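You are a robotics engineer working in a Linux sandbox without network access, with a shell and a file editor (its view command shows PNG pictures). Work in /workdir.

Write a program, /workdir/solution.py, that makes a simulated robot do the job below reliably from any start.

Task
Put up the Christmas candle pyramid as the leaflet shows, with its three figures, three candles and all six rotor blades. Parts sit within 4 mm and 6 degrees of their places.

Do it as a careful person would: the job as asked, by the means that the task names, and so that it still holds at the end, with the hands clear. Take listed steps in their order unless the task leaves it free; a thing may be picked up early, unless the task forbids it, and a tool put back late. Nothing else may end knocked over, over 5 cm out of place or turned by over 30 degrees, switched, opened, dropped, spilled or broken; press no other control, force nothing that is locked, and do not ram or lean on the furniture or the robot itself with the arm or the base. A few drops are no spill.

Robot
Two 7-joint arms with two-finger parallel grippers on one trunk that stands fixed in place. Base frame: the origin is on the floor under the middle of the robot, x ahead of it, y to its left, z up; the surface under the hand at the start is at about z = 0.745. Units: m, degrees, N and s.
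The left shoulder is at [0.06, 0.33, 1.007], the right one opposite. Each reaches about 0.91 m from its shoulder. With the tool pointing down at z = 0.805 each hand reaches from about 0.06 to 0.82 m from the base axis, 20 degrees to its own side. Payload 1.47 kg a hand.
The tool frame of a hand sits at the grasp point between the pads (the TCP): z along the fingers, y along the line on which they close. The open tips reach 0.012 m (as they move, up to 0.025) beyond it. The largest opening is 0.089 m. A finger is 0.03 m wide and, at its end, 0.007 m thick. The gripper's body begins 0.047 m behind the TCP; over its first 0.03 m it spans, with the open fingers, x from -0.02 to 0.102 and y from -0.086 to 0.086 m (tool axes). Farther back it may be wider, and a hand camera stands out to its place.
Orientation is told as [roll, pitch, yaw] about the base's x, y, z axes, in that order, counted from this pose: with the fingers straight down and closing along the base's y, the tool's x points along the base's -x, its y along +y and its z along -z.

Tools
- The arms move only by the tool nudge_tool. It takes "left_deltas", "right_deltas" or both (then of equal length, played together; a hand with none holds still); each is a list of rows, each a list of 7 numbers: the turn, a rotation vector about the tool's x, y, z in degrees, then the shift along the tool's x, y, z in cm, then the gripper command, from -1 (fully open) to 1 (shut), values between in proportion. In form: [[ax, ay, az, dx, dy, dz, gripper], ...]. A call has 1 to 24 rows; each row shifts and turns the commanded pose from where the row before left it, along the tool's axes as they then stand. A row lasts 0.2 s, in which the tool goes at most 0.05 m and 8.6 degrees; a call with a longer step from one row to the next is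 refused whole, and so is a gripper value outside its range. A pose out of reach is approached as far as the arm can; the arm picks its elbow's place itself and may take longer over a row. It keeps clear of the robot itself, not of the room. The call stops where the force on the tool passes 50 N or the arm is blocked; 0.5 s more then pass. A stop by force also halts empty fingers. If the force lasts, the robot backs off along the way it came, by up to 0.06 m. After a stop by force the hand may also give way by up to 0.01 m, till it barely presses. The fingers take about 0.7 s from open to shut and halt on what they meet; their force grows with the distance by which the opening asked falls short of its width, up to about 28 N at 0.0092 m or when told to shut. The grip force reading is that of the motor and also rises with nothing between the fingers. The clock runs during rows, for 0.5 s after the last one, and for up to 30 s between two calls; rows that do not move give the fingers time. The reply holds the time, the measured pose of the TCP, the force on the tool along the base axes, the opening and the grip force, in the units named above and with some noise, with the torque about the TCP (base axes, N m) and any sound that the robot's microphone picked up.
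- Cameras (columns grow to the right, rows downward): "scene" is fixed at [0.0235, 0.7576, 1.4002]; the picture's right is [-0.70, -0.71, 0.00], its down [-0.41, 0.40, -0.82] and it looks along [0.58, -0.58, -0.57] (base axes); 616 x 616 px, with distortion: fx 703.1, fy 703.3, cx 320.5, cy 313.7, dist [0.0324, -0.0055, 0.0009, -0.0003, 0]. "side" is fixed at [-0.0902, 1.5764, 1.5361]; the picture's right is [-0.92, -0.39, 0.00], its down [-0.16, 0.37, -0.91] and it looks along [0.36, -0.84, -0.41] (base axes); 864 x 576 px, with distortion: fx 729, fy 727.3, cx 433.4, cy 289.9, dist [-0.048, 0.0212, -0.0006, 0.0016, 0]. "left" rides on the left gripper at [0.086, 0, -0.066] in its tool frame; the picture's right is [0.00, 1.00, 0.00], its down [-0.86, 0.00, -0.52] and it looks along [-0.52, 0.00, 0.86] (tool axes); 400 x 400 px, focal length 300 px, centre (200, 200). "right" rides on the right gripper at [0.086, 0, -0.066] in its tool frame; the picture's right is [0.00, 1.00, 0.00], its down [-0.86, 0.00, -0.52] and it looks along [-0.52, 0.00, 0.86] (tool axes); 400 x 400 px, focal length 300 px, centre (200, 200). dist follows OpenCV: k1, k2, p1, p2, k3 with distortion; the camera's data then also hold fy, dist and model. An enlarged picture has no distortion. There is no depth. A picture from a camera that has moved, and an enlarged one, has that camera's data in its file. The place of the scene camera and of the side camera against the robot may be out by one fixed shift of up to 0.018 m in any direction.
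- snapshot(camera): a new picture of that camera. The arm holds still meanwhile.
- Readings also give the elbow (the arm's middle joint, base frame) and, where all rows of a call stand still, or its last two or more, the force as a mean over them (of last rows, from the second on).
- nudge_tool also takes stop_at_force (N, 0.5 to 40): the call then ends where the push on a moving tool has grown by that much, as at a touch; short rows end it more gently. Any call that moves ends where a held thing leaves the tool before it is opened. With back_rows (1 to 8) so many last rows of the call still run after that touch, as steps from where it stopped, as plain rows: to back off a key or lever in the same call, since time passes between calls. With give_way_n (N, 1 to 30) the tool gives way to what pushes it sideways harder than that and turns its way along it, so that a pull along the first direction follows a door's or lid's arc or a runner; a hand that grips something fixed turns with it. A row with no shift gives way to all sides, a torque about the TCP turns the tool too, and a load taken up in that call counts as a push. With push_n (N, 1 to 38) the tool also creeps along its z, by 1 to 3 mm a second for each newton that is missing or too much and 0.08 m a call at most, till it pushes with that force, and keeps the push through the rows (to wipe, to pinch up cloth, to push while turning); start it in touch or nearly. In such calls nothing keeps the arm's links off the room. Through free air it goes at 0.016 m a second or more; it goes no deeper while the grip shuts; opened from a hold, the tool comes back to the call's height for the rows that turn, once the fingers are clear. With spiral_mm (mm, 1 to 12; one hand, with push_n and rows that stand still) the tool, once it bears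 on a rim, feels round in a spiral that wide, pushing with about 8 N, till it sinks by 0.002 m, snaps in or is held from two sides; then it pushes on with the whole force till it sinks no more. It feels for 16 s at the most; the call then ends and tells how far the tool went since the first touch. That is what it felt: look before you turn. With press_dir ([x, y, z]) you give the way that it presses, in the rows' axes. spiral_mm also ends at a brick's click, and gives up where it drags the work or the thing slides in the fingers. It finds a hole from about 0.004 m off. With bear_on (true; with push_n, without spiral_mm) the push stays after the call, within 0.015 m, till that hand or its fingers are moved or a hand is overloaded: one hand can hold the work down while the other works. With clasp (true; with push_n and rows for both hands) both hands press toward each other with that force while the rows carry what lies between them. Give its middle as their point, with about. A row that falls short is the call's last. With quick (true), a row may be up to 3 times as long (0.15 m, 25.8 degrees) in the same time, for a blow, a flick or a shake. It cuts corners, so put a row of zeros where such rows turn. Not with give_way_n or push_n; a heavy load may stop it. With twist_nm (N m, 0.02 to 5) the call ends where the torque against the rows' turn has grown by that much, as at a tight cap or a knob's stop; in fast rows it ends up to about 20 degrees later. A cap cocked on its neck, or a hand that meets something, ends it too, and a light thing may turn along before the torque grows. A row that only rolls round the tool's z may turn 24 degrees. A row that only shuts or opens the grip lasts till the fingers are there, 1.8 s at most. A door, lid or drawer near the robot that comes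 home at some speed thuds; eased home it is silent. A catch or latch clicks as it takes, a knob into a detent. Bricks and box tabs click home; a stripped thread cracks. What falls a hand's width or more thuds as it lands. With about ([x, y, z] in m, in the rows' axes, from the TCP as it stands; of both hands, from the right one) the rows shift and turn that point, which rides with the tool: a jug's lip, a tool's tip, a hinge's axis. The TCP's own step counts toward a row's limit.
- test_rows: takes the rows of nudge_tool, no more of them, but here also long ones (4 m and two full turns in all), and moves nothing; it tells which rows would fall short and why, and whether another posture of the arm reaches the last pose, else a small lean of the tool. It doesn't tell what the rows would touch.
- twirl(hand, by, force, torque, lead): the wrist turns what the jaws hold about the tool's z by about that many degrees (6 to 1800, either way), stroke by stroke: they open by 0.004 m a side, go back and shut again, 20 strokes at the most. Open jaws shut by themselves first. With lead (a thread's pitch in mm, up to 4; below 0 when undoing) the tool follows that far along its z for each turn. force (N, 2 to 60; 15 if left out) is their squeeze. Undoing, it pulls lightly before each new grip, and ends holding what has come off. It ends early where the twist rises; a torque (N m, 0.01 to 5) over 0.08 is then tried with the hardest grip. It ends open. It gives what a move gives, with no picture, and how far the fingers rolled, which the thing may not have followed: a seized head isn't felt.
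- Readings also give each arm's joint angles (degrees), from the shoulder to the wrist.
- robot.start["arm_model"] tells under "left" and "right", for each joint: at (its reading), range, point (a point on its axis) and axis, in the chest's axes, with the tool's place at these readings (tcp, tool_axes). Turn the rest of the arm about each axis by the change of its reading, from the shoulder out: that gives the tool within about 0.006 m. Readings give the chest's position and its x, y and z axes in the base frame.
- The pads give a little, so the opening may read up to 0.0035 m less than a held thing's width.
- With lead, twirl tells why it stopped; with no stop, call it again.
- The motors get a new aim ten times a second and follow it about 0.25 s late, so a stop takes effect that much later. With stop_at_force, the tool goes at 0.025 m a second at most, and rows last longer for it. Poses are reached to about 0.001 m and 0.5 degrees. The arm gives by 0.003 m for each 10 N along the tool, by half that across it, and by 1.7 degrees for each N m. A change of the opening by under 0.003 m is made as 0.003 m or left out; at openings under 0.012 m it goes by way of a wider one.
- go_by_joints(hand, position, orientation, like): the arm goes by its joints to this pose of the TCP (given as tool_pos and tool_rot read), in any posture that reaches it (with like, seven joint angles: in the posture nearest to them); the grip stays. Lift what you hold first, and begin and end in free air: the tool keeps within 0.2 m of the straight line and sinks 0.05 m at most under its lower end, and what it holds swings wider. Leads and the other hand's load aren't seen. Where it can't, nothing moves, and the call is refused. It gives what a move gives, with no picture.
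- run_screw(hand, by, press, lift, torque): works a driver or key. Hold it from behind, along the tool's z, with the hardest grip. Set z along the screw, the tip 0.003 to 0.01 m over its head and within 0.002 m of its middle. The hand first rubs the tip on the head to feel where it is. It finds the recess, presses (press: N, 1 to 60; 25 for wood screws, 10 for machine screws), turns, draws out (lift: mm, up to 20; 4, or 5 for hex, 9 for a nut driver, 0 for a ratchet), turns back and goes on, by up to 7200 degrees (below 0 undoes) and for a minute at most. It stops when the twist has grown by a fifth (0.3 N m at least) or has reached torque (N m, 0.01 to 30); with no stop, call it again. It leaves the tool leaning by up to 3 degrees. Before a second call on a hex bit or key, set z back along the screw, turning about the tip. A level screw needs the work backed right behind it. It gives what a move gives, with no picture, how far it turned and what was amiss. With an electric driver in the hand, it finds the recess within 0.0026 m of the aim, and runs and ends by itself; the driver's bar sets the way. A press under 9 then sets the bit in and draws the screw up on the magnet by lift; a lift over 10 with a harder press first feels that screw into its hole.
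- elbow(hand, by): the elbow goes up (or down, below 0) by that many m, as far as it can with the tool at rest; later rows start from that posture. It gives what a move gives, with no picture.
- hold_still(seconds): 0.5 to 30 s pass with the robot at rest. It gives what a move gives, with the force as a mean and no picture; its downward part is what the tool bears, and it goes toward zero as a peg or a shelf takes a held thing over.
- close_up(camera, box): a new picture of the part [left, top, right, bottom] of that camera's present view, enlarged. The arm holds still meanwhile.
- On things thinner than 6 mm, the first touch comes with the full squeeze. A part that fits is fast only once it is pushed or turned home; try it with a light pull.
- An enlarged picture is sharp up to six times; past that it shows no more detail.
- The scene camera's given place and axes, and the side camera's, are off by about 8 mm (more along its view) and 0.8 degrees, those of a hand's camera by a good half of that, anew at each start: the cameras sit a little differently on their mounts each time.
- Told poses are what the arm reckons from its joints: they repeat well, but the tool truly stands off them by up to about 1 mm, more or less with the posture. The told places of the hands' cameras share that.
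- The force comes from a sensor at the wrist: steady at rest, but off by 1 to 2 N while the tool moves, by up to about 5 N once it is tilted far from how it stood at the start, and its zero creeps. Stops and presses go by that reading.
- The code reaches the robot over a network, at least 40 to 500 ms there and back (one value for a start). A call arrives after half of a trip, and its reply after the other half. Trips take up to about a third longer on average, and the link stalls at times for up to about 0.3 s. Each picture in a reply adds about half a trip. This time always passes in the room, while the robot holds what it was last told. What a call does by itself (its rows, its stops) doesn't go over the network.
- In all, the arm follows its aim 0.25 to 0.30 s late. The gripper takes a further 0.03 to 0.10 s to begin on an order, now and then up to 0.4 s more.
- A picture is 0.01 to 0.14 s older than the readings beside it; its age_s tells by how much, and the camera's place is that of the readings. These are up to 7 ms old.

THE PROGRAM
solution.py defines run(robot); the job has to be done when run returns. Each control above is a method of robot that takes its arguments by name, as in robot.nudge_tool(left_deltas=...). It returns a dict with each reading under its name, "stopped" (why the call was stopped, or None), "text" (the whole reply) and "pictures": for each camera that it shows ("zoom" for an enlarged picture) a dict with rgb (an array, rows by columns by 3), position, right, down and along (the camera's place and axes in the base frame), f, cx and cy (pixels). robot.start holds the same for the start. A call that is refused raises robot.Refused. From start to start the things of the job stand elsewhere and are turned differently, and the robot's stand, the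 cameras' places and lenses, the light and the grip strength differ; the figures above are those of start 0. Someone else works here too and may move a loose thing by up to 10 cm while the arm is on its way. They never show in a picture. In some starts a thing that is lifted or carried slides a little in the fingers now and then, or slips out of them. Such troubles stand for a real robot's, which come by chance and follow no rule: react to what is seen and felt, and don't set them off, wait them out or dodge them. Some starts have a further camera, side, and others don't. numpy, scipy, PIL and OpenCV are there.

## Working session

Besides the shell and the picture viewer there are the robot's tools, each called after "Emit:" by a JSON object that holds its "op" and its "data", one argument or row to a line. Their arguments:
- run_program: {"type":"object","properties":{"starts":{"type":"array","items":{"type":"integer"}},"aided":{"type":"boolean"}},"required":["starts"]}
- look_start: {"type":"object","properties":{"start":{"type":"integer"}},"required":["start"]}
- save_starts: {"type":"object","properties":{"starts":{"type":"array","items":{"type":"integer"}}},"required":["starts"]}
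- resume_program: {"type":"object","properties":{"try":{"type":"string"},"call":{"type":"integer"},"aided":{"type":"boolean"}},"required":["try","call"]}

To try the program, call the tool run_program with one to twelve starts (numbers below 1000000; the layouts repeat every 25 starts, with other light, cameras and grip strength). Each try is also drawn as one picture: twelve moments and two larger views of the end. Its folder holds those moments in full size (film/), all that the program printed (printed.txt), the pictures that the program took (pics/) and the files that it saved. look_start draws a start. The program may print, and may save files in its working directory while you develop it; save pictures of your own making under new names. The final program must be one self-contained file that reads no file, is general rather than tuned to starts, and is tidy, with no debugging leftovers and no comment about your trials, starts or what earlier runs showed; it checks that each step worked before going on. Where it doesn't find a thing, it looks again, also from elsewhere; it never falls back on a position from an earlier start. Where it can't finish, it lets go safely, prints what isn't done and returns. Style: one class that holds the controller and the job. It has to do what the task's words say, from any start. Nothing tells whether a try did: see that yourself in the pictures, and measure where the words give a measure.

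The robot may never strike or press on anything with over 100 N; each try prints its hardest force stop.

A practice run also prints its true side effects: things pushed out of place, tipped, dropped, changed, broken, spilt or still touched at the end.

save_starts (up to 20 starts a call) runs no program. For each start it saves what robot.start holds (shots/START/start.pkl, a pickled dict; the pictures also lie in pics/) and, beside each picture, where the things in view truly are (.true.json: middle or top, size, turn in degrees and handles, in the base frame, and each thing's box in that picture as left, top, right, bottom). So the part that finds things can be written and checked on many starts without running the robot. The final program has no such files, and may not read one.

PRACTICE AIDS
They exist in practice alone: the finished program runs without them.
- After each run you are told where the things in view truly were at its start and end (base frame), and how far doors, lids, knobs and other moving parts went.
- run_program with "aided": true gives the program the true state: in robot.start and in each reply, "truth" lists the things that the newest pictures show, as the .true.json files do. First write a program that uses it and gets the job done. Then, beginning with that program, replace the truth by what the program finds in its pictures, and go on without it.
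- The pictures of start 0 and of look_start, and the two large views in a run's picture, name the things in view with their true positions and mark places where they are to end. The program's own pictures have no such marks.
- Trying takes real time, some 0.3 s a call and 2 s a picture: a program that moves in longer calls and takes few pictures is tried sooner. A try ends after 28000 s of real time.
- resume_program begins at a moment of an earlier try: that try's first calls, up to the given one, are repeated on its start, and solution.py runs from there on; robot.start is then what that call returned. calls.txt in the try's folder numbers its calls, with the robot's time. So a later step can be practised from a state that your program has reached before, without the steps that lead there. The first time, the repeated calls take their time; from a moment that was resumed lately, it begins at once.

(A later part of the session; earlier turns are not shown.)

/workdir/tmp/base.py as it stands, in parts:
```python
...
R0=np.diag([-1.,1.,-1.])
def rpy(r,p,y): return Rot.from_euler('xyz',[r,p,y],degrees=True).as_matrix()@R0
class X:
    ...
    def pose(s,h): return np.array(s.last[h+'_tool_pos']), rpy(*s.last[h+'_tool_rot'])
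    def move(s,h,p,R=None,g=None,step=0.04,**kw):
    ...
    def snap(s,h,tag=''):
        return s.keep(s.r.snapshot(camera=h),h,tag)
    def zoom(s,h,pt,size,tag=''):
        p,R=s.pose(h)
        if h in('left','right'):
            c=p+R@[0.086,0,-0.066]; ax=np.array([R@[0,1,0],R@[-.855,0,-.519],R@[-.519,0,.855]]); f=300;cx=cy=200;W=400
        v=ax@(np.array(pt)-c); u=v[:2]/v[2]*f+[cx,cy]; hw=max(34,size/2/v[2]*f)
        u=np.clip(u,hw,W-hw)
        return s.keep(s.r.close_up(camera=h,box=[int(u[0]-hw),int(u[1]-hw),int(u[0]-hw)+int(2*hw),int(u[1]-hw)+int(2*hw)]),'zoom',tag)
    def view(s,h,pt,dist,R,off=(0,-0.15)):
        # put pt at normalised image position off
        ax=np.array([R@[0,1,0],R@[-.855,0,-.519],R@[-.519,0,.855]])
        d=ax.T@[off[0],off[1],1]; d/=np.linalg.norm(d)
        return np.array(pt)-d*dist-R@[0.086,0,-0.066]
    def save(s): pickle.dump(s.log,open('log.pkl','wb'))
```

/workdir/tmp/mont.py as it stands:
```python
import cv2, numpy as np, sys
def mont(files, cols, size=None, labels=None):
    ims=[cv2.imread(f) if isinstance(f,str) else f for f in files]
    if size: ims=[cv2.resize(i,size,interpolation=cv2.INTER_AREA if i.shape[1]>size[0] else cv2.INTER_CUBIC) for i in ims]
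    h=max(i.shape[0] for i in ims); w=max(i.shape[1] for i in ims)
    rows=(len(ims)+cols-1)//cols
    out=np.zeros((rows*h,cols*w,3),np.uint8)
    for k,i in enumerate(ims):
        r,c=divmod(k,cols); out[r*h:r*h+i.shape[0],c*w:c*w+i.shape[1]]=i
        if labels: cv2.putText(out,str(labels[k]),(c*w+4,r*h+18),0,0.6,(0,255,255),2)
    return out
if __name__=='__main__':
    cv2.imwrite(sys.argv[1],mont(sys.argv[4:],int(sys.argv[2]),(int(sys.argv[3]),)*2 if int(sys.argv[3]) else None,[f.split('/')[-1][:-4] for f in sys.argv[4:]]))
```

Emit:
{"op": "run_program", "data": {
  "starts": [0],
  "aided": true
}}

```text
start 0: the program ran to its end; ended at 32 s after 42 calls; force stops 0; side effects: none; picture: runs/005_start0/film.png
truly, at the start (base frame, m): pyramid plinth middle [0.703, 0.133, 0.76], turned 0.0 degrees; turntable middle [0.616, 0.346, 0.768], turned -89.0 degrees; wooden snowman middle [0.438, -0.006, 0.756], turned 93.0 degrees; wooden fir middle [0.408, -0.131, 0.756], turned 89.0 degrees; wooden fir middle [0.444, -0.197, 0.757], turned 88.0 degrees; slim red candle middle [0.624, 0.014, 0.772], turned -27.0 degrees; turned pillar middle [0.707, 0.509, 0.815], turned -89.0 degrees; slim red candle middle [0.528, -0.03, 0.778], turned 7.0 degrees; turned pillar middle [0.708, 0.449, 0.815], turned -89.0 degrees; slim red candle middle [0.682, -0.113, 0.778], turned -160.0 degrees; turned pillar middle [0.708, 0.389, 0.815], turned -89.0 degrees; pyramid shaft middle [0.709, 0.329, 0.812], turned -89.0 degrees; three-armed yoke middle [0.562, 0.465, 0.755], turned -89.0 degrees; rotor hub middle [0.521, 0.337, 0.774], turned -89.0 degrees; rotor blade middle [0.734, -0.044, 0.755], turned 36.0 degrees; rotor blade middle [0.755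, -0.207, 0.755], turned -9.0 degrees
truly, at the end (base frame, m): pyramid plinth middle [0.703, 0.133, 0.76], turned 0.0 degrees; turntable middle [0.616, 0.346, 0.768], turned -89.0 degrees; wooden snowman middle [0.438, -0.006, 0.756], turned 93.0 degrees; wooden fir middle [0.408, -0.131, 0.756], turned 89.0 degrees; wooden fir middle [0.444, -0.197, 0.757], turned 88.0 degrees; slim red candle middle [0.624, 0.014, 0.772], turned -27.0 degrees; turned pillar middle [0.707, 0.509, 0.815], turned -89.0 degrees; slim red candle middle [0.528, -0.03, 0.778], turned 7.0 degrees; turned pillar middle [0.708, 0.449, 0.815], turned -89.0 degrees; slim red candle middle [0.682, -0.113, 0.778], turned -160.0 degrees; turned pillar middle [0.708, 0.389, 0.815], turned -89.0 degrees; pyramid shaft middle [0.709, 0.329, 0.812], turned -89.0 degrees; three-armed yoke middle [0.562, 0.465, 0.755], turned -89.0 degrees; rotor hub middle [0.521, 0.337, 0.774], turned -89.0 degrees; rotor blade middle [0.734, -0.044, 0.755], turned 36.0 degrees; rotor blade middle [0.755, -0.207, 0.755], turned -9.0 degrees
16
move right [ 0.42 -0.3   1.05] err [0.1 0.  0.1] [ 0.2 -0.   0. ] None [17.7, -23.5, -10.7, 125.8, -4.2, 77.2, -171.2]
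move left [0.5891 0.337  0.958 ] err [-0.6 -0.8 -0.3] [-0.1   0.1  -0.07] None [130.2, -63.8, -87.5, 79.4, -56.1, 109.5, -146.4]
move left [0.6841 0.346  0.952 ] err [ 0.3 -1.1 -0.3] [-0.19 -0.1  -0.15] None [167.5, -69.3, -103.6, 21.7, -66.9, 118.9, -169.8]
move left [0.6301 0.465  0.939 ] err [-0.3  0.5  1.6] [ 0.1  -0.2  -0.13] None [132.0, -68.7, -90.0, 60.8, -67.3, 114.5, -164.5]
move left [0.7711 0.133  0.944 ] err [-84.  199.6  -3.6] [0.29 0.1  0.32] None [167.7, -70.9, -99.1, 23.2, -70.9, 118.8, -167.2]
move left [0.5472 0.329  0.9968] err [-0.3 -0.9 -0.4] [ 0.08  0.1  -0.04] None [90.1, -77.1, -64.3, 137.0, -90.0, 75.7, -126.4]
move left [0.5462 0.389  0.9998] err [-0.2  0.1  0.1] [-0.08  0.1  -0.06] None [83.3, -81.3, -64.2, 136.0, -89.0, 75.4, -135.6]
move left [0.4162 0.337  0.9509] err [-0.  -0.8 -0.4] [ 0.08 -0.2   0.16] None [65.2, -90.2, -57.7, 163.9, -86.4, 76.7, -127.4]
move left [0.5112 0.346  0.9449] err [0.9 0.4 0. ] [0.  0.2 0. ] None [80.8, -82.4, -68.9, 147.2, -95.5, 72.9, -126.6]
move left [0.42 0.35 1.05] err [-0.6 -0.1  0.2] [-0.2 -0.4 -0. ] None [89.8, -66.7, -52.1, 121.2, -49.2, 105.8, -134.9]
move right [ 0.6481 -0.1     0.954 ] err [-0.8 -1.   0.2] [-0.1  -0.2   0.03] None [19.7, 62.3, -2.2, 21.5, 7.0, 110.2, -160.0]
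move right [ 0.8021 -0.044   0.949 ] err [-154.9  -56.9    4.3] [-0.1  -0.1   0.03] None [19.7, 62.3, -2.3, 21.6, 7.0, 110.2, -160.0]
move right [ 0.8231 -0.207   0.949 ] err [-175.4  105.2    4.4] [-0.1  -0.2   0.03] None [19.6, 62.1, -2.2, 22.0, 6.9, 109.9, -160.1]
move right [ 0.6481 -0.06    0.959 ] err [ -1.3 -38.1  -5.6] [-0.1  -0.2   0.03] None [19.9, 61.8, -2.1, 22.5, 6.8, 109.6, -159.8]
move right [ 0.5061 -0.006   0.95  ] err [-1.   0.4  0.2] [ 0.19 -0.2  -0.15] None [27.1, 27.1, 7.2, 82.3, 5.2, 83.1, -147.2]
move right [ 0.4761 -0.131   0.95  ] err [ 0.8 -0.4  0.8] [ 0.   0.1 -0.1] None [18.4, 10.4, 4.5, 105.3, 5.2, 78.3, -158.6]
move right [ 0.5121 -0.197   0.951 ] err [0.4 0.4 0.2] [-0.   0.1  0.2] None [13.3, 12.9, 1.4, 101.7, 3.5, 80.0, -166.5]
```

```bash
cd /workdir; ls runs/005_start0 runs/005_start0/pics | grep -v json | tr '\n' ' '; python3 tmp/mont.py tmp/a.png 4 0 $(ls runs/005_start0/pics/*zoom.png | head -20)
```

```text
runs/005_start0: calls.txt film film.png log.pkl pics printed.txt solution.py  runs/005_start0/pics: 000_left.png 000_right.png 000_scene.png 000_side.png 003_left.png 004_zoom.png 007_left.png 008_zoom.png 010_left.png 011_zoom.png 014_left.png 015_zoom.png 017_left.png 018_zoom.png 019_zoom.png 020_zoom.png 022_left.png 023_zoom.png 024_zoom.png 025_zoom.png 028_zoom.png 030_zoom.png 034_zoom.png 036_zoom.png 038_zoom.png 040_zoom.png 043_zoom.png 045_zoom.png 047_zoom.png 
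```

View /workdir/tmp/a.png

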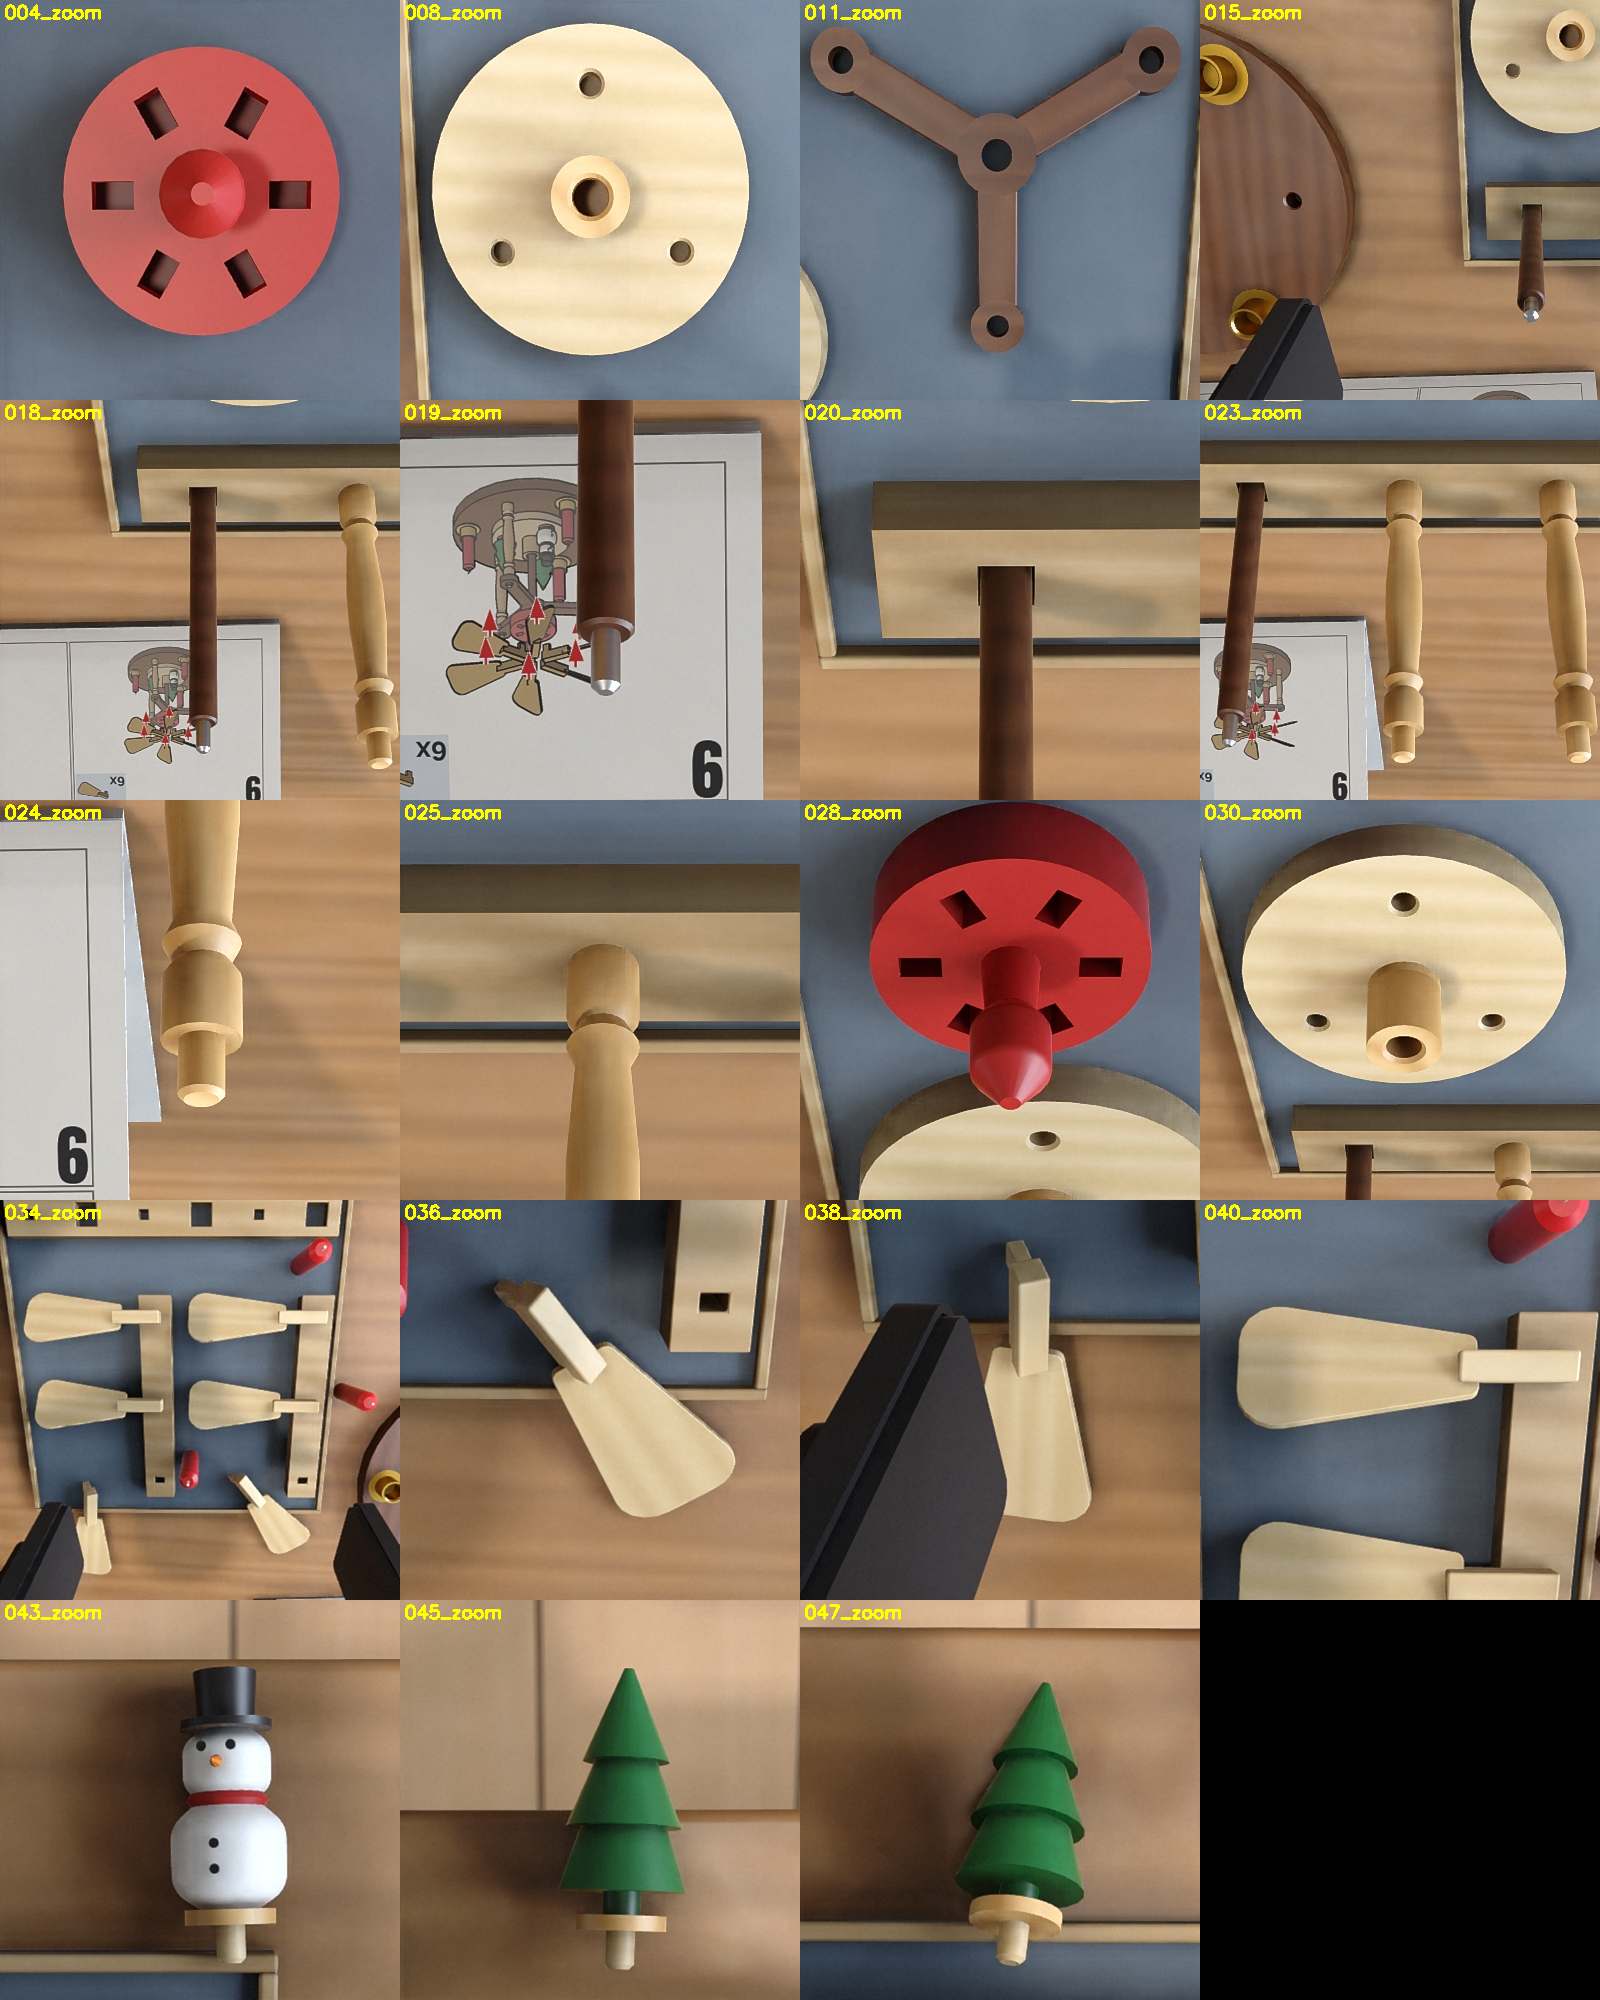

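```bash
cd /workdir; python3 - <<'E'
import pickle,numpy as np
for s in (0,1,2,3,7,23):
    st=pickle.load(open(f'shots/{s}/start.pkl','rb'))
    print(s,[(c,p['f'],p['cx'],p['cy'],p['rgb'].shape) for c,p in st['pictures'].items()], st['left_joint angles'],st['right_joint angles'],st['left_tool_pos'],st['right_tool_pos'],st['right_tool_rot'],st['chest position'])
    print(st['arm_model']['left']['axis'][0],st['arm_model']['right']['axis'][0],st['arm_model']['left']['point'][0],st['arm_model']['right']['point'][0])
E
cat > tmp/kin.py <<'E'
def axis_turns(axis, angles):
    K=np.array([[0,-axis[2],axis[1]],[axis[2],0,-axis[0]],[-axis[1],axis[0],0]])
    return np.eye(3)+np.sin(angles)[:,None,None]*K+(1-np.cos(angles))[:,None,None]*(K@K)
class Kin:
    def __init__(s,start,h):
        m=start['arm_model'][h]; s.at=np.radians(m['at']); s.rng=np.radians(m['range'])
        s.pt=np.array(m['point'])+start['chest position']; s.ax=np.array(m['axis']); s.ax/=np.linalg.norm(s.ax,axis=1)[:,None]
        s.tcp=np.array(m['tcp'])+start['chest position']; s.R=np.array(m['tool_axes']).T
    def fk(s,q):
        q=np.atleast_2d(q); n=len(q); R=np.tile(np.eye(3),(n,1,1)); t=np.zeros((n,3)); P=[];A=[]
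        for j in range(7):
            P.append(R@s.pt[j]+t); A.append(R@s.ax[j])
            R=R@axis_turns(s.ax[j],q[:,j]-s.at[j]); t=P[-1]-R@s.pt[j]
        return R@s.tcp+t,R@s.R,np.stack(P,1),np.stack(A,1)
    def ik(s,p,R,q,it=60):
        q=np.array(q,float); lo=s.rng[:,0]+.1; hi=s.rng[:,1]-.1
        for i in range(it):
            c,C,P,A=s.fk(q)
            e=np.concatenate([p-c,.25*Rot.from_matrix(R@C.transpose(0,2,1)).as_rotvec()],1)
            J=np.concatenate([np.cross(A,c[:,None]-P),.25*A],2)
            dq=(J@np.linalg.solve(J.transpose(0,2,1)@J+np.eye(6)*(1e-3 if i<it-15 else 1e-5),e[...,None]))[...,0]
            q=np.clip(q+dq*np.minimum(1,.4/np.abs(dq).max(1,keepdims=True).clip(1e-9)),lo,hi)
        return q,np.linalg.norm(e,axis=1)
def goto(x,h,p,R):
    k=Kin(x.r.start,h); p=np.array(p,float)
    d=p-k.pt[0]; az=np.arctan2(d[1],d[0])*k.ax[0,2]
    seeds=np.array([[az,.3,0,1.5,j5,j6,j7] for j7 in(-2.5,-1.2,0,1.2,2.5) for j5 in(-1.2,0,1.2) for j6 in (0.2,1.2)])
    q,e=k.ik(p,R,seeds)
    cur=np.radians(x.last[h+'_joint angles'])
    cost=e*1e4+np.abs(q[:,2])*2+0.2*np.abs(q-cur).sum(1)+.3*np.abs(q[:,4])
    b=np.argmin(cost)
    rot=Rot.from_matrix(R@R0).as_euler('xyz',degrees=True)
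    t0=x.last['t']
    try: x.last=x.r.go_by_joints(hand=h,position=p.tolist(),orientation=rot.tolist(),like=np.degrees(q[b]).tolist())
    except x.r.Refused as ex: print('REFUSED',ex,e[b]); return False
    c,C=x.pose(h)
    print('goto',h,p.round(3),'ikerr %.4f'%e[b],np.degrees(q[b]).round(0),x.last[h+'_joint angles'],'err',((c-p)*1e3).round(1),np.round(np.degrees(Rot.from_matrix(C@R.T).as_rotvec()),2),'dt %.1f'%(x.last['t']-t0),x.last['stopped'], 'fk',((k.fk(np.radians(x.last[h+'_joint angles']))[0][0]-c)*1e3).round(1))
    return True
def lookpose(eye,target,up=(0,0,1)):
    a=np.array(target,float)-eye; a/=np.linalg.norm(a)
    d=np.array(up,float); d=-(d-a*(a@d)); d/=np.linalg.norm(d); r=np.cross(d,a)
    C=np.array([[0,1,0],[-.855,0,-.519],[-.519,0,.855]]).T
    R=Rot.from_matrix(np.stack([r,d,a],1)@C.T).as_matrix()
    return np.array(eye)-R@[.086,0,-.066],R
E
cat > tmp/e2.py <<'E'
def run(robot):
    x=X(robot)
    goto(x,'left',[0.45,0.15,1.05],rpy(0,0,180))
    print(x.last['text'])
    p,R=lookpose(np.array([0.45,-0.2,1.08]),[0.45,0.15,1.08],up=(0,0,1))
    goto(x,'right',p,R)
    for yaw in (180,90):
        goto(x,'left',[0.45,0.15,1.05],rpy(0,0,yaw))
        for g in (-1,0,0.6,1):
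            x.move('left',x.pose('left')[0],g=g); x.last=robot.hold_still(seconds=1); print(g,x.last['left_finger_gap'],x.last['left_gripper_force'])
            if g==-1: x.zoom('right',[0.45,0.15,1.14],0.36,('hand',yaw,g))
            x.zoom('right',[0.45,0.15,1.08],0.18,('hand',yaw,g))
            if yaw==90:
                x.snap('left',('own',g))
    x.save()
E
cat tmp/base.py tmp/kin.py tmp/e2.py > solution.py
```

```text
0 [('scene', 703.1, 320.5, 313.7, (616, 616, 3)), ('right', 300.2, 200.0, 200.0, (400, 400, 3)), ('left', 300.2, 200.0, 200.0, (400, 400, 3)), ('side', 729.0, 433.4, 289.9, (576, 864, 3))] [55.5, -26.2, -40.9, 128.5, -17.7, 72.7, -157.0] [29.4, 2.2, 5.4, 110.1, -0.2, 67.7, -145.1] [0.4357, 0.2818, 1.0093] [0.4599, -0.0537, 0.9929] [0.0, -0.1, -0.1] [-0.0001, -0.0002, 1.0071]
[0.0, 0.0, -1.0] [0.0, 0.0, 1.0] [0.06, 0.33, 0.0] [0.06, -0.33, 0.0]
1 [('scene', 830.7, 320.5, 313.7, (616, 616, 3)), ('right', 300.2, 200.0, 200.0, (400, 400, 3)), ('left', 300.2, 200.0, 200.0, (400, 400, 3)), ('side', 651.4, 433.4, 289.9, (576, 864, 3))] [40.0, -9.8, -12.6, 121.8, -2.3, 67.7, -151.6] [80.6, -34.0, -44.8, 115.8, -23.2, 89.8, -138.8] [0.4412, 0.1399, 0.9999] [0.4097, -0.2147, 1.0943] [0.0, 0.0, 0.0] [0.0, -0.0001, 1.0072]
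[0.0, 0.0, -1.0] [0.0, 0.0, 1.0] [0.06, 0.33, 0.0] [0.06, -0.33, 0.0]
2 [('scene', 479.0, 320.5, 313.7, (616, 616, 3)), ('right', 300.2, 200.0, 200.0, (400, 400, 3)), ('left', 300.2, 200.0, 200.0, (400, 400, 3)), ('side', 691.5, 433.4, 289.9, (576, 864, 3))] [104.8, -32.5, -75.7, 117.5, -32.7, 74.3, -138.5] [83.8, -25.5, -48.5, 113.8, -18.9, 84.0, -139.7] [0.4914, 0.2088, 0.9843] [0.4291, -0.1736, 1.0772] [0.0, -0.1, 0.0] [0.0001, 0.0001, 1.0069]
[0.0, 0.0, -1.0] [0.0, 0.0, 1.0] [0.06, 0.33, 0.0] [0.06, -0.33, 0.0]
3 [('scene', 567.0, 320.5, 313.7, (616, 616, 3)), ('right', 300.2, 200.0, 200.0, (400, 400, 3)), ('left', 300.2, 200.0, 200.0, (400, 400, 3)), ('side', 651.5, 433.4, 289.9, (576, 864, 3))] [68.1, -32.0, -39.5, 124.9, -19.9, 81.3, -143.8] [82.3, -25.2, -51.1, 125.3, -20.4, 72.2, -139.6] [0.4047, 0.224, 1.0507] [0.4284, -0.1749, 1.0038] [0.0, 0.0, 0.0] [-0.0, 0.0, 1.0069]
[0.0, 0.0, -1.0] [0.0, 0.0, 1.0] [0.06, 0.33, 0.0] [0.06, -0.33, 0.0]
7 [('scene', 581.9, 320.5, 313.7, (616, 616, 3)), ('right', 300.2, 200.0, 200.0, (400, 400, 3)), ('left', 300.2, 200.0, 200.0, (400, 400, 3)), ('side', 729.0, 433.4, 289.9, (576, 864, 3))] [40.3, -12.1, -13.2, 113.6, -2.8, 78.2, -152.0] [-52.1, -15.4, 8.4, 119.4, 2.3, 75.9, 135.5] [0.4379, 0.1496, 1.0635] [0.3556, -0.6005, 1.0483] [0.0, 0.0, 0.0] [0.0001, -0.0002, 1.007]
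[0.0, 0.0, -1.0] [0.0, 0.0, 1.0] [0.06, 0.33, 0.0] [0.06, -0.33, 0.0]
23 [('scene', 670.2, 320.5, 313.7, (616, 616, 3)), ('right', 300.2, 200.0, 200.0, (400, 400, 3)), ('left', 300.2, 200.0, 200.0, (400, 400, 3)), ('side', 729.0, 433.4, 289.9, (576, 864, 3))] [37.7, 4.3, 11.8, 95.8, -0.9, 79.9, -130.4] [-65.4, -29.7, 27.4, 120.1, 13.2, 86.8, 138.1] [0.3889, -0.0476, 1.0651] [0.3643, -0.4937, 1.0942] [0.0, 0.0, 0.0] [0.0001, 0.0, 1.0072]
[0.0, 0.0, -1.0] [0.0, 0.0, 1.0] [0.06, 0.33, 0.0] [0.06, -0.33, 0.0]
```

Emit:
{"op": "run_program", "data": {
  "starts": [0]
}}

```text
start 0: the program crashed; ended at 8 s after 7 calls; force stops 0; side effects: none; picture: runs/006_start0/film.png
truly, at the start (base frame, m): pyramid plinth middle [0.703, 0.133, 0.76], turned 0.0 degrees; turntable middle [0.616, 0.346, 0.768], turned -89.0 degrees; wooden snowman middle [0.438, -0.006, 0.756], turned 93.0 degrees; wooden fir middle [0.408, -0.131, 0.756], turned 89.0 degrees; wooden fir middle [0.444, -0.197, 0.757], turned 88.0 degrees; slim red candle middle [0.624, 0.014, 0.772], turned -27.0 degrees; turned pillar middle [0.707, 0.509, 0.815], turned -89.0 degrees; slim red candle middle [0.528, -0.03, 0.778], turned 7.0 degrees; turned pillar middle [0.708, 0.449, 0.815], turned -89.0 degrees; slim red candle middle [0.682, -0.113, 0.778], turned -160.0 degrees; turned pillar middle [0.708, 0.389, 0.815], turned -89.0 degrees; pyramid shaft middle [0.709, 0.329, 0.812], turned -89.0 degrees; three-armed yoke middle [0.562, 0.465, 0.755], turned -89.0 degrees; rotor hub middle [0.521, 0.337, 0.774], turned -89.0 degrees; rotor blade middle [0.734, -0.044, 0.755], turned 36.0 degrees; rotor blade middle [0.755, -0.207, 0.755], turned -9.0 degrees
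truly, at the end (base frame, m): pyramid plinth middle [0.703, 0.133, 0.76], turned 0.0 degrees; turntable middle [0.616, 0.346, 0.768], turned -89.0 degrees; wooden snowman middle [0.438, -0.006, 0.756], turned 93.0 degrees; wooden fir middle [0.408, -0.131, 0.756], turned 89.0 degrees; wooden fir middle [0.444, -0.197, 0.757], turned 88.0 degrees; slim red candle middle [0.624, 0.014, 0.772], turned -27.0 degrees; turned pillar middle [0.707, 0.509, 0.815], turned -89.0 degrees; slim red candle middle [0.528, -0.03, 0.778], turned 7.0 degrees; turned pillar middle [0.708, 0.449, 0.815], turned -89.0 degrees; slim red candle middle [0.682, -0.113, 0.778], turned -160.0 degrees; turned pillar middle [0.708, 0.389, 0.815], turned -89.0 degrees; pyramid shaft middle [0.709, 0.329, 0.812], turned -89.0 degrees; three-armed yoke middle [0.562, 0.465, 0.755], turned -89.0 degrees; rotor hub middle [0.521, 0.337, 0.774], turned -89.0 degrees; rotor blade middle [0.734, -0.044, 0.755], turned 36.0 degrees; rotor blade middle [0.755, -0.207, 0.755], turned -9.0 degrees
goto left [0.45 0.15 1.05] ikerr 0.0000 [ 24. -10.   0. 114.   0.  76.  25.] [23.2, -9.7, 1.5, 113.7, 0.2, 75.9, 24.8] err [ 0.  -0.6  0.4] [ 0.  -0.1  0.1] dt 4.5 None fk [0.2 0.1 0. ]
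t: 4.5
left_tool_pos: [0.45, 0.1494, 1.0504]
left_tool_rot: [0.0, 0.1, -179.9]
left_ft_force: [0.2, -0.1, 0.0]
left_moment: [0.02, 0.03, 0.01]
left_finger_gap: 0.0888
left_gripper_force: 0.2
left_joint angles: [23.2, -9.7, 1.5, 113.7, 0.2, 75.9, 24.8]
left_elbow: [0.062, 0.3279, 1.3049]
right_tool_pos: [0.46, -0.0538, 0.9929]
right_tool_rot: [0.0, -0.1, -0.1]
right_ft_force: [-0.1, -0.2, -0.2]
right_moment: [0.03, -0.02, -0.01]
right_finger_gap: 0.0888
right_gripper_force: 0.0
right_joint angles: [29.4, 2.2, 5.4, 110.1, -0.2, 67.7, -145.1]
right_elbow: [0.113, -0.2952, 1.2979]
chest position: [-0.0001, -0.0002, 1.0071]
chest axes: [[1.0, 0.0, 0.0], [0.0, 1.0, 0.0], [0.0, 0.0, 1.0]]
REFUSED it found no way there; nothing moved 2.99662654659774e-16
goto left [0.45 0.15 1.05] ikerr 0.0000 [ 24. -10.   0. 114.   0.  76.  25.] [23.2, -9.7, 1.5, 113.7, 0.3, 75.9, 24.7] err [-0.1 -0.5  0.4] [ 0.  -0.1  0.1] dt 1.1 None fk [ 0.1 -0.4  0. ]
move left [0.4499 0.1495 1.0504] err [0. 0. 0.] [0. 0. 0.] None [23.2, -9.7, 1.5, 113.7, 0.3, 75.9, 24.7]
-1 0.0888 0.1
Traceback (most recent call last):
  File "solution.py", line 99, in run
    x.zoom('right',[0.45,0.15,1.08],0.18,('hand',yaw,g))
    ~~~~~~^^^^^^^^^^^^^^^^^^^^^^^^^^^^^^^^^^^^^^^^^^^^^^
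  File "solution.py", line 37, in zoom
    return s.keep(s.r.close_up(camera=h,box=[int(u[0]-hw),int(u[1]-hw),int(u[0]-hw)+int(2*hw),int(u[1]-hw)+int(2*hw)]),'zoom',tag)
                  ~~~~~~~~~~~~^^^^^^^^^^^^^^^^^^^^^^^^^^^^^^^^^^^^^^^^^^^^^^^^^^^^^^^^^^^^^^^^^^^^^^^^^^^^^^^^^^^^^^^^
Refused: -2131 is not a number from 0 to 400
```

```bash
cd /workdir; cat > tmp/e2.py <<'E'
def run(robot):
    x=X(robot)
    goto(x,'right',[0.42,-0.3,1.05],rpy(0,0,0))
    goto(x,'right',[0.42,-0.3,1.05],rpy(0,0,-90))
    goto(x,'left',[0.45,0.15,1.05],rpy(0,0,180))
    p,R=lookpose(np.array([0.42,-0.2,1.08]),[0.45,0.15,1.08],up=(0,0,1))
    print(p,R)
    if not goto(x,'right',p,R): x.move('right',p,R)
    for yaw in (180,90):
        goto(x,'left',[0.45,0.15,1.05],rpy(0,0,yaw))
        for g in (-1,0,0.6,1):
            x.move('left',x.pose('left')[0],g=g); x.last=robot.hold_still(seconds=1); print(g,x.last['left_finger_gap'],x.last['left_gripper_force'])
            if g==-1: x.zoom('right',[0.45,0.15,1.14],0.36,('hand',yaw,g))
            x.zoom('right',[0.45,0.15,1.08],0.18,('hand',yaw,g))
            if yaw==90:
                x.snap('left',('own',g))
    x.save()
E
cat tmp/base.py tmp/kin.py tmp/e2.py > solution.py
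```

```text
(no output)
```

Emit:
{"op": "run_program", "data": {
  "starts": [0],
  "aided": true
}}

```text
start 0: the program ran to its end; ended at 41 s after 37 calls; force stops 0; side effects: none; picture: runs/007_start0/film.png
truly, at the start (base frame, m): pyramid plinth middle [0.703, 0.133, 0.76], turned 0.0 degrees; turntable middle [0.616, 0.346, 0.768], turned -89.0 degrees; wooden snowman middle [0.438, -0.006, 0.756], turned 93.0 degrees; wooden fir middle [0.408, -0.131, 0.756], turned 89.0 degrees; wooden fir middle [0.444, -0.197, 0.757], turned 88.0 degrees; slim red candle middle [0.624, 0.014, 0.772], turned -27.0 degrees; turned pillar middle [0.707, 0.509, 0.815], turned -89.0 degrees; slim red candle middle [0.528, -0.03, 0.778], turned 7.0 degrees; turned pillar middle [0.708, 0.449, 0.815], turned -89.0 degrees; slim red candle middle [0.682, -0.113, 0.778], turned -160.0 degrees; turned pillar middle [0.708, 0.389, 0.815], turned -89.0 degrees; pyramid shaft middle [0.709, 0.329, 0.812], turned -89.0 degrees; three-armed yoke middle [0.562, 0.465, 0.755], turned -89.0 degrees; rotor hub middle [0.521, 0.337, 0.774], turned -89.0 degrees; rotor blade middle [0.734, -0.044, 0.755], turned 36.0 degrees; rotor blade middle [0.755, -0.207, 0.755], turned -9.0 degrees
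truly, at the end (base frame, m): pyramid plinth middle [0.703, 0.133, 0.76], turned 0.0 degrees; turntable middle [0.616, 0.346, 0.768], turned -89.0 degrees; wooden snowman middle [0.438, -0.006, 0.756], turned 93.0 degrees; wooden fir middle [0.408, -0.131, 0.756], turned 89.0 degrees; wooden fir middle [0.444, -0.197, 0.757], turned 88.0 degrees; slim red candle middle [0.624, 0.014, 0.772], turned -27.0 degrees; turned pillar middle [0.707, 0.509, 0.815], turned -89.0 degrees; slim red candle middle [0.528, -0.03, 0.778], turned 7.0 degrees; turned pillar middle [0.708, 0.449, 0.815], turned -89.0 degrees; slim red candle middle [0.682, -0.113, 0.778], turned -160.0 degrees; turned pillar middle [0.708, 0.389, 0.815], turned -89.0 degrees; pyramid shaft middle [0.709, 0.329, 0.812], turned -89.0 degrees; three-armed yoke middle [0.562, 0.465, 0.755], turned -89.0 degrees; rotor hub middle [0.521, 0.337, 0.774], turned -89.0 degrees; rotor blade middle [0.734, -0.044, 0.755], turned 36.0 degrees; rotor blade middle [0.755, -0.207, 0.755], turned -9.0 degrees
goto right [ 0.42 -0.3   1.05] ikerr 0.0000 [  45.  -28.  -32.  125.  -15.   79. -161.] [44.8, -28.0, -32.0, 125.3, -14.5, 79.2, -161.4] err [ 0.1 -0.1 -0.4] [0.2 0.  0. ] dt 1.7 None fk [ 0.3 -0.2  0.6]
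goto right [ 0.42 -0.3   1.05] ikerr 0.0000 [  5. -23.  -0. 126.  -0.  77. -85.] [6.1, -23.1, -1.0, 125.9, -0.5, 77.1, -84.7] err [-0.1  0.   0.1] [-0.  -0.2 -0.1] dt 2.4 None fk [-0.3  0.   0. ]
goto left [0.45 0.15 1.05] ikerr 0.0000 [ 24. -10.   0. 114.   0.  76.  25.] [24.2, -9.6, 0.6, 113.6, 0.0, 76.0, 24.7] err [0.3 0.  0.1] [ 0.1 -0.   0. ] dt 4.5 None fk [-0.  -0.5  0.2]
[ 0.42862932 -0.09932465  1.04073158] [[-4.43146405e-02  9.96346649e-01  7.30038875e-02]
 [-5.17004139e-01 -8.54011413e-02  8.51712020e-01]
 [ 8.54835033e-01  2.77555756e-16  5.18899862e-01]]
REFUSED it found no way there; nothing moved 2.655946355912429e-16
move right [ 0.4286 -0.0993  1.0407] err [ 0.7 -0.6 -0.7] [-0.04  0.26 -0.03] None [22.3, 18.6, -24.9, 144.7, 107.9, 125.4, -156.3]
goto left [0.45 0.15 1.05] ikerr 0.0000 [ 24. -10.   0. 114.   0.  76.  25.] [24.2, -9.6, 0.6, 113.7, 0.0, 76.0, 24.7] err [ 0.   0.  -0.1] [ 0.1 -0.  -0.1] dt 0.9 None fk [-0.1 -0.3 -0.3]
move left [0.45   0.15   1.0499] err [0. 0. 0.] [0. 0. 0.] None [24.2, -9.6, 0.6, 113.7, 0.0, 76.0, 24.7]
-1 0.0888 0.0
move left [0.45   0.15   1.0499] err [0.1 0.1 0. ] [0. 0. 0.] None [24.2, -9.6, 0.6, 113.7, 0.0, 76.0, 24.7]
0 0.0444 0.1
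move left [0.4501 0.15   1.0499] err [-0.1  0.   0. ] [0. 0. 0.] None [24.2, -9.6, 0.6, 113.7, 0.0, 76.0, 24.7]
0.6 0.0176 0.1
move left [0.4501 0.1501 1.0499] err [-0.1 -0.1  0. ] [0. 0. 0.] None [24.2, -9.6, 0.6, 113.7, 0.0, 76.0, 24.7]
1 0.0 22.9
goto left [0.45 0.15 1.05] ikerr 0.0000 [ 25. -10.  -0. 114.  -0.  76. -65.] [25.1, -9.8, -0.2, 113.9, -0.2, 75.8, -65.0] err [ 0.1 -0.2  0.1] [ 0.  -0.2  0.1] dt 2.8 None fk [-0.4 -0.1 -0.2]
move left [0.4501 0.1498 1.0501] err [ 0.  -0.1  0. ] [0. 0. 0.] None [25.1, -9.8, -0.2, 113.9, -0.2, 75.8, -65.0]
-1 0.0888 0.1
move left [0.4501 0.1497 1.0501] err [0.  0.1 0. ] [0. 0. 0.] None [25.1, -9.8, -0.2, 113.9, -0.2, 75.8, -65.0]
0 0.0448 0.2
move left [0.4501 0.1498 1.0501] err [0. 0. 0.] [0. 0. 0.] None [25.1, -9.8, -0.2, 113.9, -0.2, 75.8, -65.0]
0.6 0.0176 0.2
move left [0.4501 0.1498 1.0501] err [ 0.  -0.1  0. ] [0. 0. 0.] None [25.1, -9.8, -0.2, 113.9, -0.2, 75.8, -65.0]
1 0.0 22.4
```

```bash
cd /workdir; D=$(ls -d runs/* | tail -1); python3 tmp/mont.py tmp/a.png 4 0 $(ls $D/pics/*.png | grep -v 000_)
```

```text
(no output)
```

View /workdir/tmp/a.png

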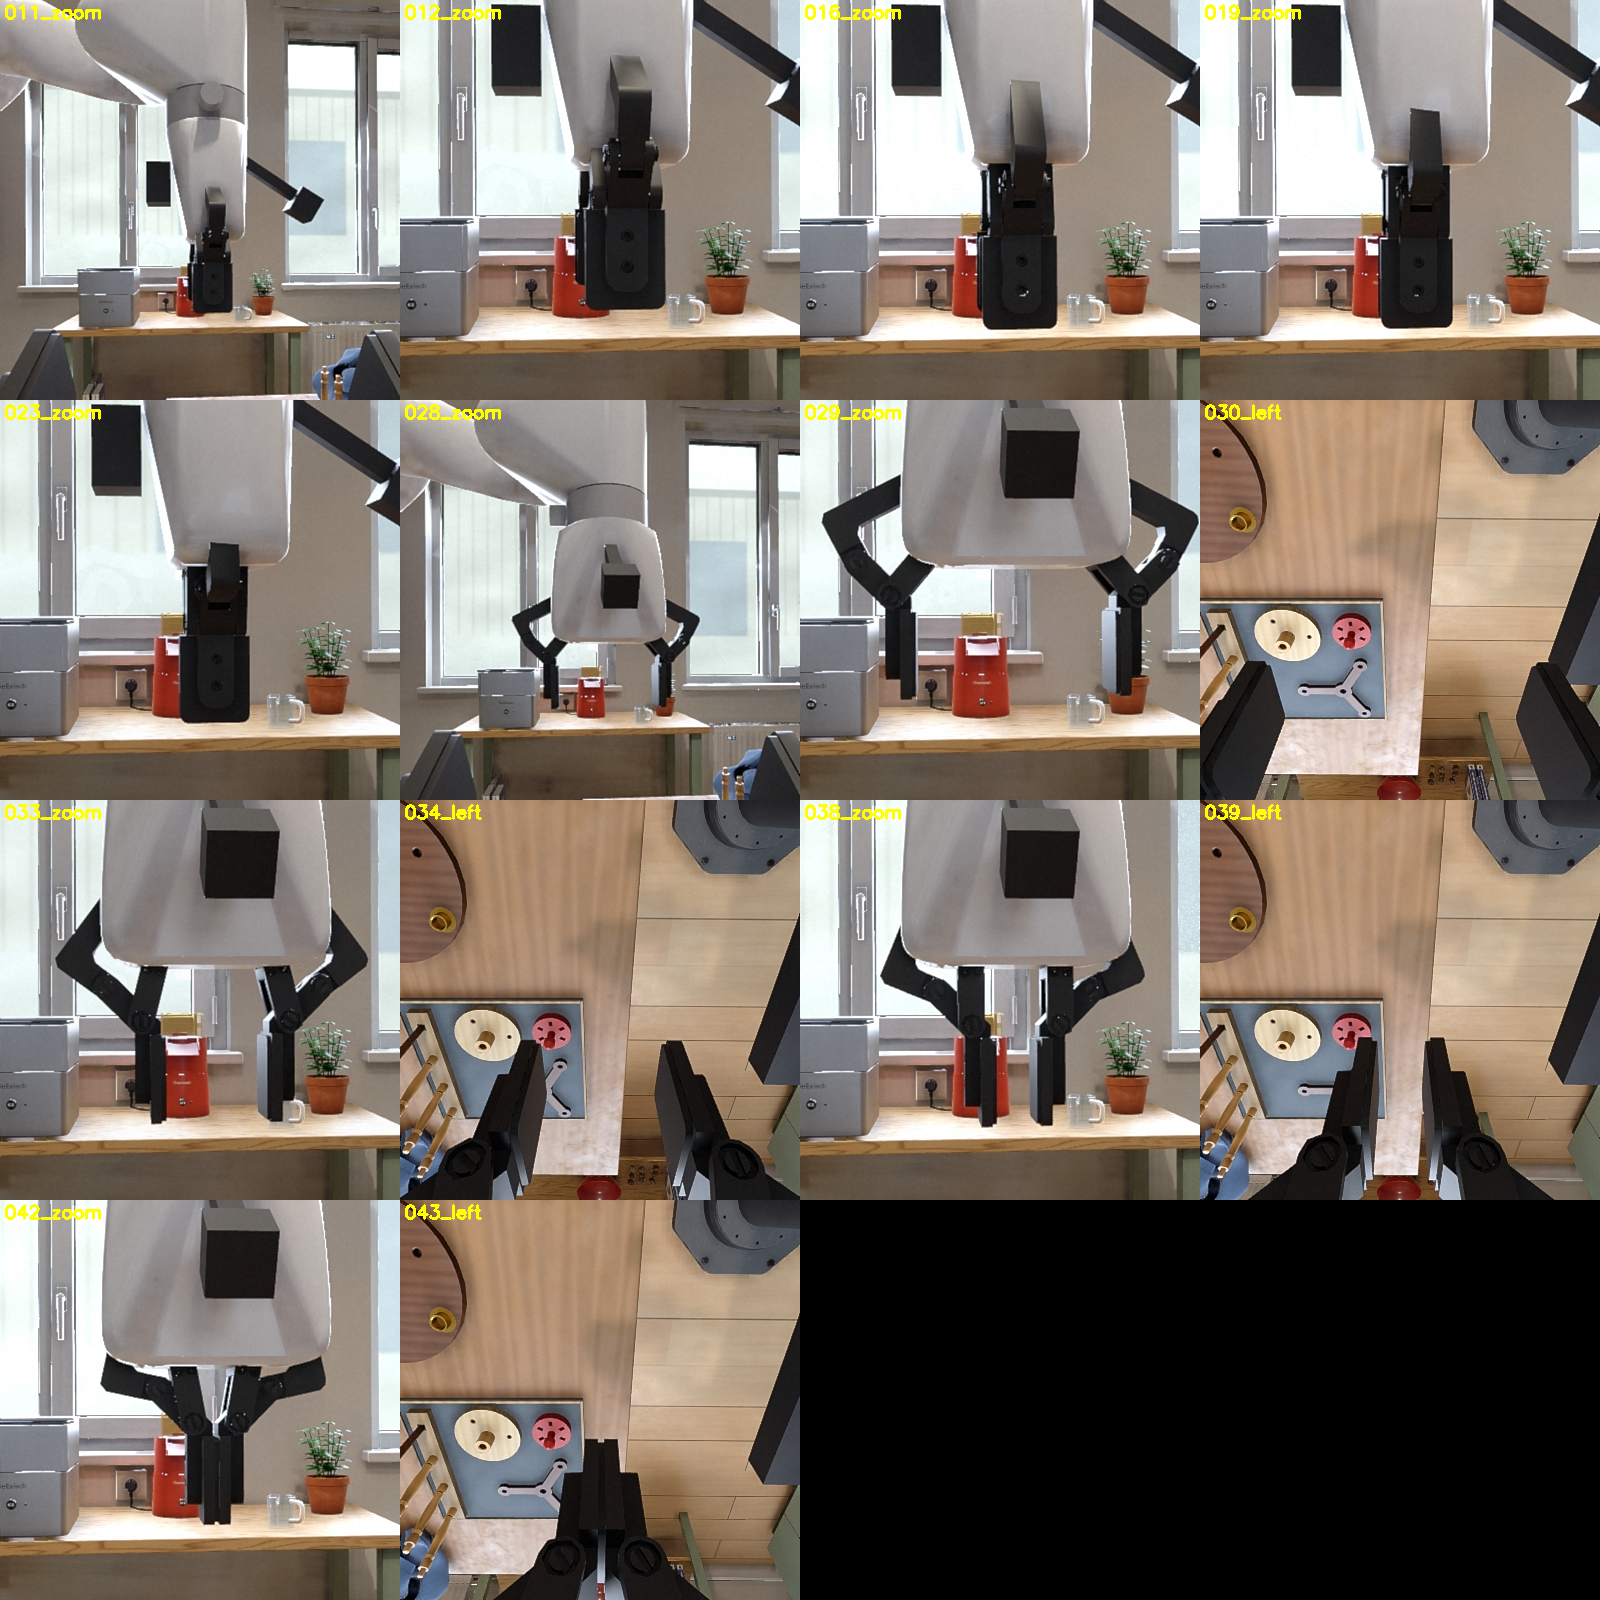

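```bash
cd /workdir; cat > tmp/e3.py <<'E'
def tp(x,h,v):
    p,R=x.pose(h); return p+R@np.array(v)
def tilt(az,pitch):
    # fingers lean outward toward azimuth az, camera on the far/upper side
    return Rot.from_euler('z',az,degrees=True).as_matrix()@Rot.from_euler('y',-pitch,degrees=True).as_matrix()@rpy(0,0,180)
def run(robot):
    x=X(robot)
    T=robot.start['truth']
    def g(n): return [np.array(t['centre']) for t in T if n in t['name']]
    goto(x,'right',[0.42,-0.3,1.05],rpy(0,0,-90))
    goto(x,'left',[0.5,0.1,1.0],rpy(0,0,180))
    goto(x,'right',[0.5,-0.45,0.95],rpy(0,0,180))
    for h in ('left','right'):
        for gg in (-1,-0.4,0.2,0.7):
            x.move(h,x.pose(h)[0],g=gg); x.last=robot.hold_still(seconds=1); gap=x.last[h+'_finger_gap']
            for sgn in (-1,1):
                x.zoom(h,tp(x,h,[0,sgn*(gap/2+.003),0.008]),0.05,('finger',h,gg,sgn))
        x.move(h,x.pose(h)[0],g=-1)
    def look(h,c,az,pitch,dist,size,tag,off=(0,-0.2)):
        R=tilt(az,pitch); p=x.view(h,c,dist,R,off)
        if goto(x,h,p,R): x.zoom(h,c,size,(tag,h))
    c=g('plinth')[0]
    look('left',c,-20,45,0.3,0.2,'plinth')
    for d in ([0,0,0],[.075,0,0],[-.075,0,0],[-.04,.065,0],[.04,.065,0],[.04,-.065,0],[-.04,-.065,0]): x.zoom('left',c+d+[0,0,.005],0.05,('plinth','left'))
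    look('left',c,-20,80,0.33,0.2,'plinth')
    for d in ([0,0,0],[.075,0,0],[-.075,0,0],[-.04,.065,0]): x.zoom('left',c+d+[0,0,.005],0.05,('plinth','left'))
    look('left',c,-80,45,0.3,0.2,'plinth')
    look('left',c,40,30,0.3,0.2,'plinth')
    c=g('turntable')[0]
    for az,pt in ((0,40),(-60,75),(60,20)): look('left',c,az,pt,0.25,0.1,'turntable'); x.zoom('left',c+[0,0,.01],0.05,('turntable','left'))
    c=g('hub')[0]
    for az,pt in ((0,40),(-60,75),(60,20),(-40,100)): look('left',c,az,pt,0.25,0.062,'hub')
    c=g('yoke')[0]
    for az,pt in ((0,40),(20,85)): look('left',c,az,pt,0.25,0.16,'yoke'); x.zoom('left',c,0.05,('yoke','left')); x.zoom('left',c+[.066,0,0],0.05,('yoke','left'))
    goto(x,'left',[0.4,0.4,1.05],rpy(0,0,180))
    for c in (np.array([0.58,-0.06,0.765]),g('blade')[0],g('blade')[1]):
        for az,pt in ((20,50),(-10,85),(70,75)): look('right',c,az,pt,0.25,0.11,'blade')
    look('right',g('candle')[1],20,100,0.25,0.07,'candle')
    x.save()
E
cat tmp/base.py tmp/kin.py tmp/e3.py > solution.py
```

```text
(no output)
```

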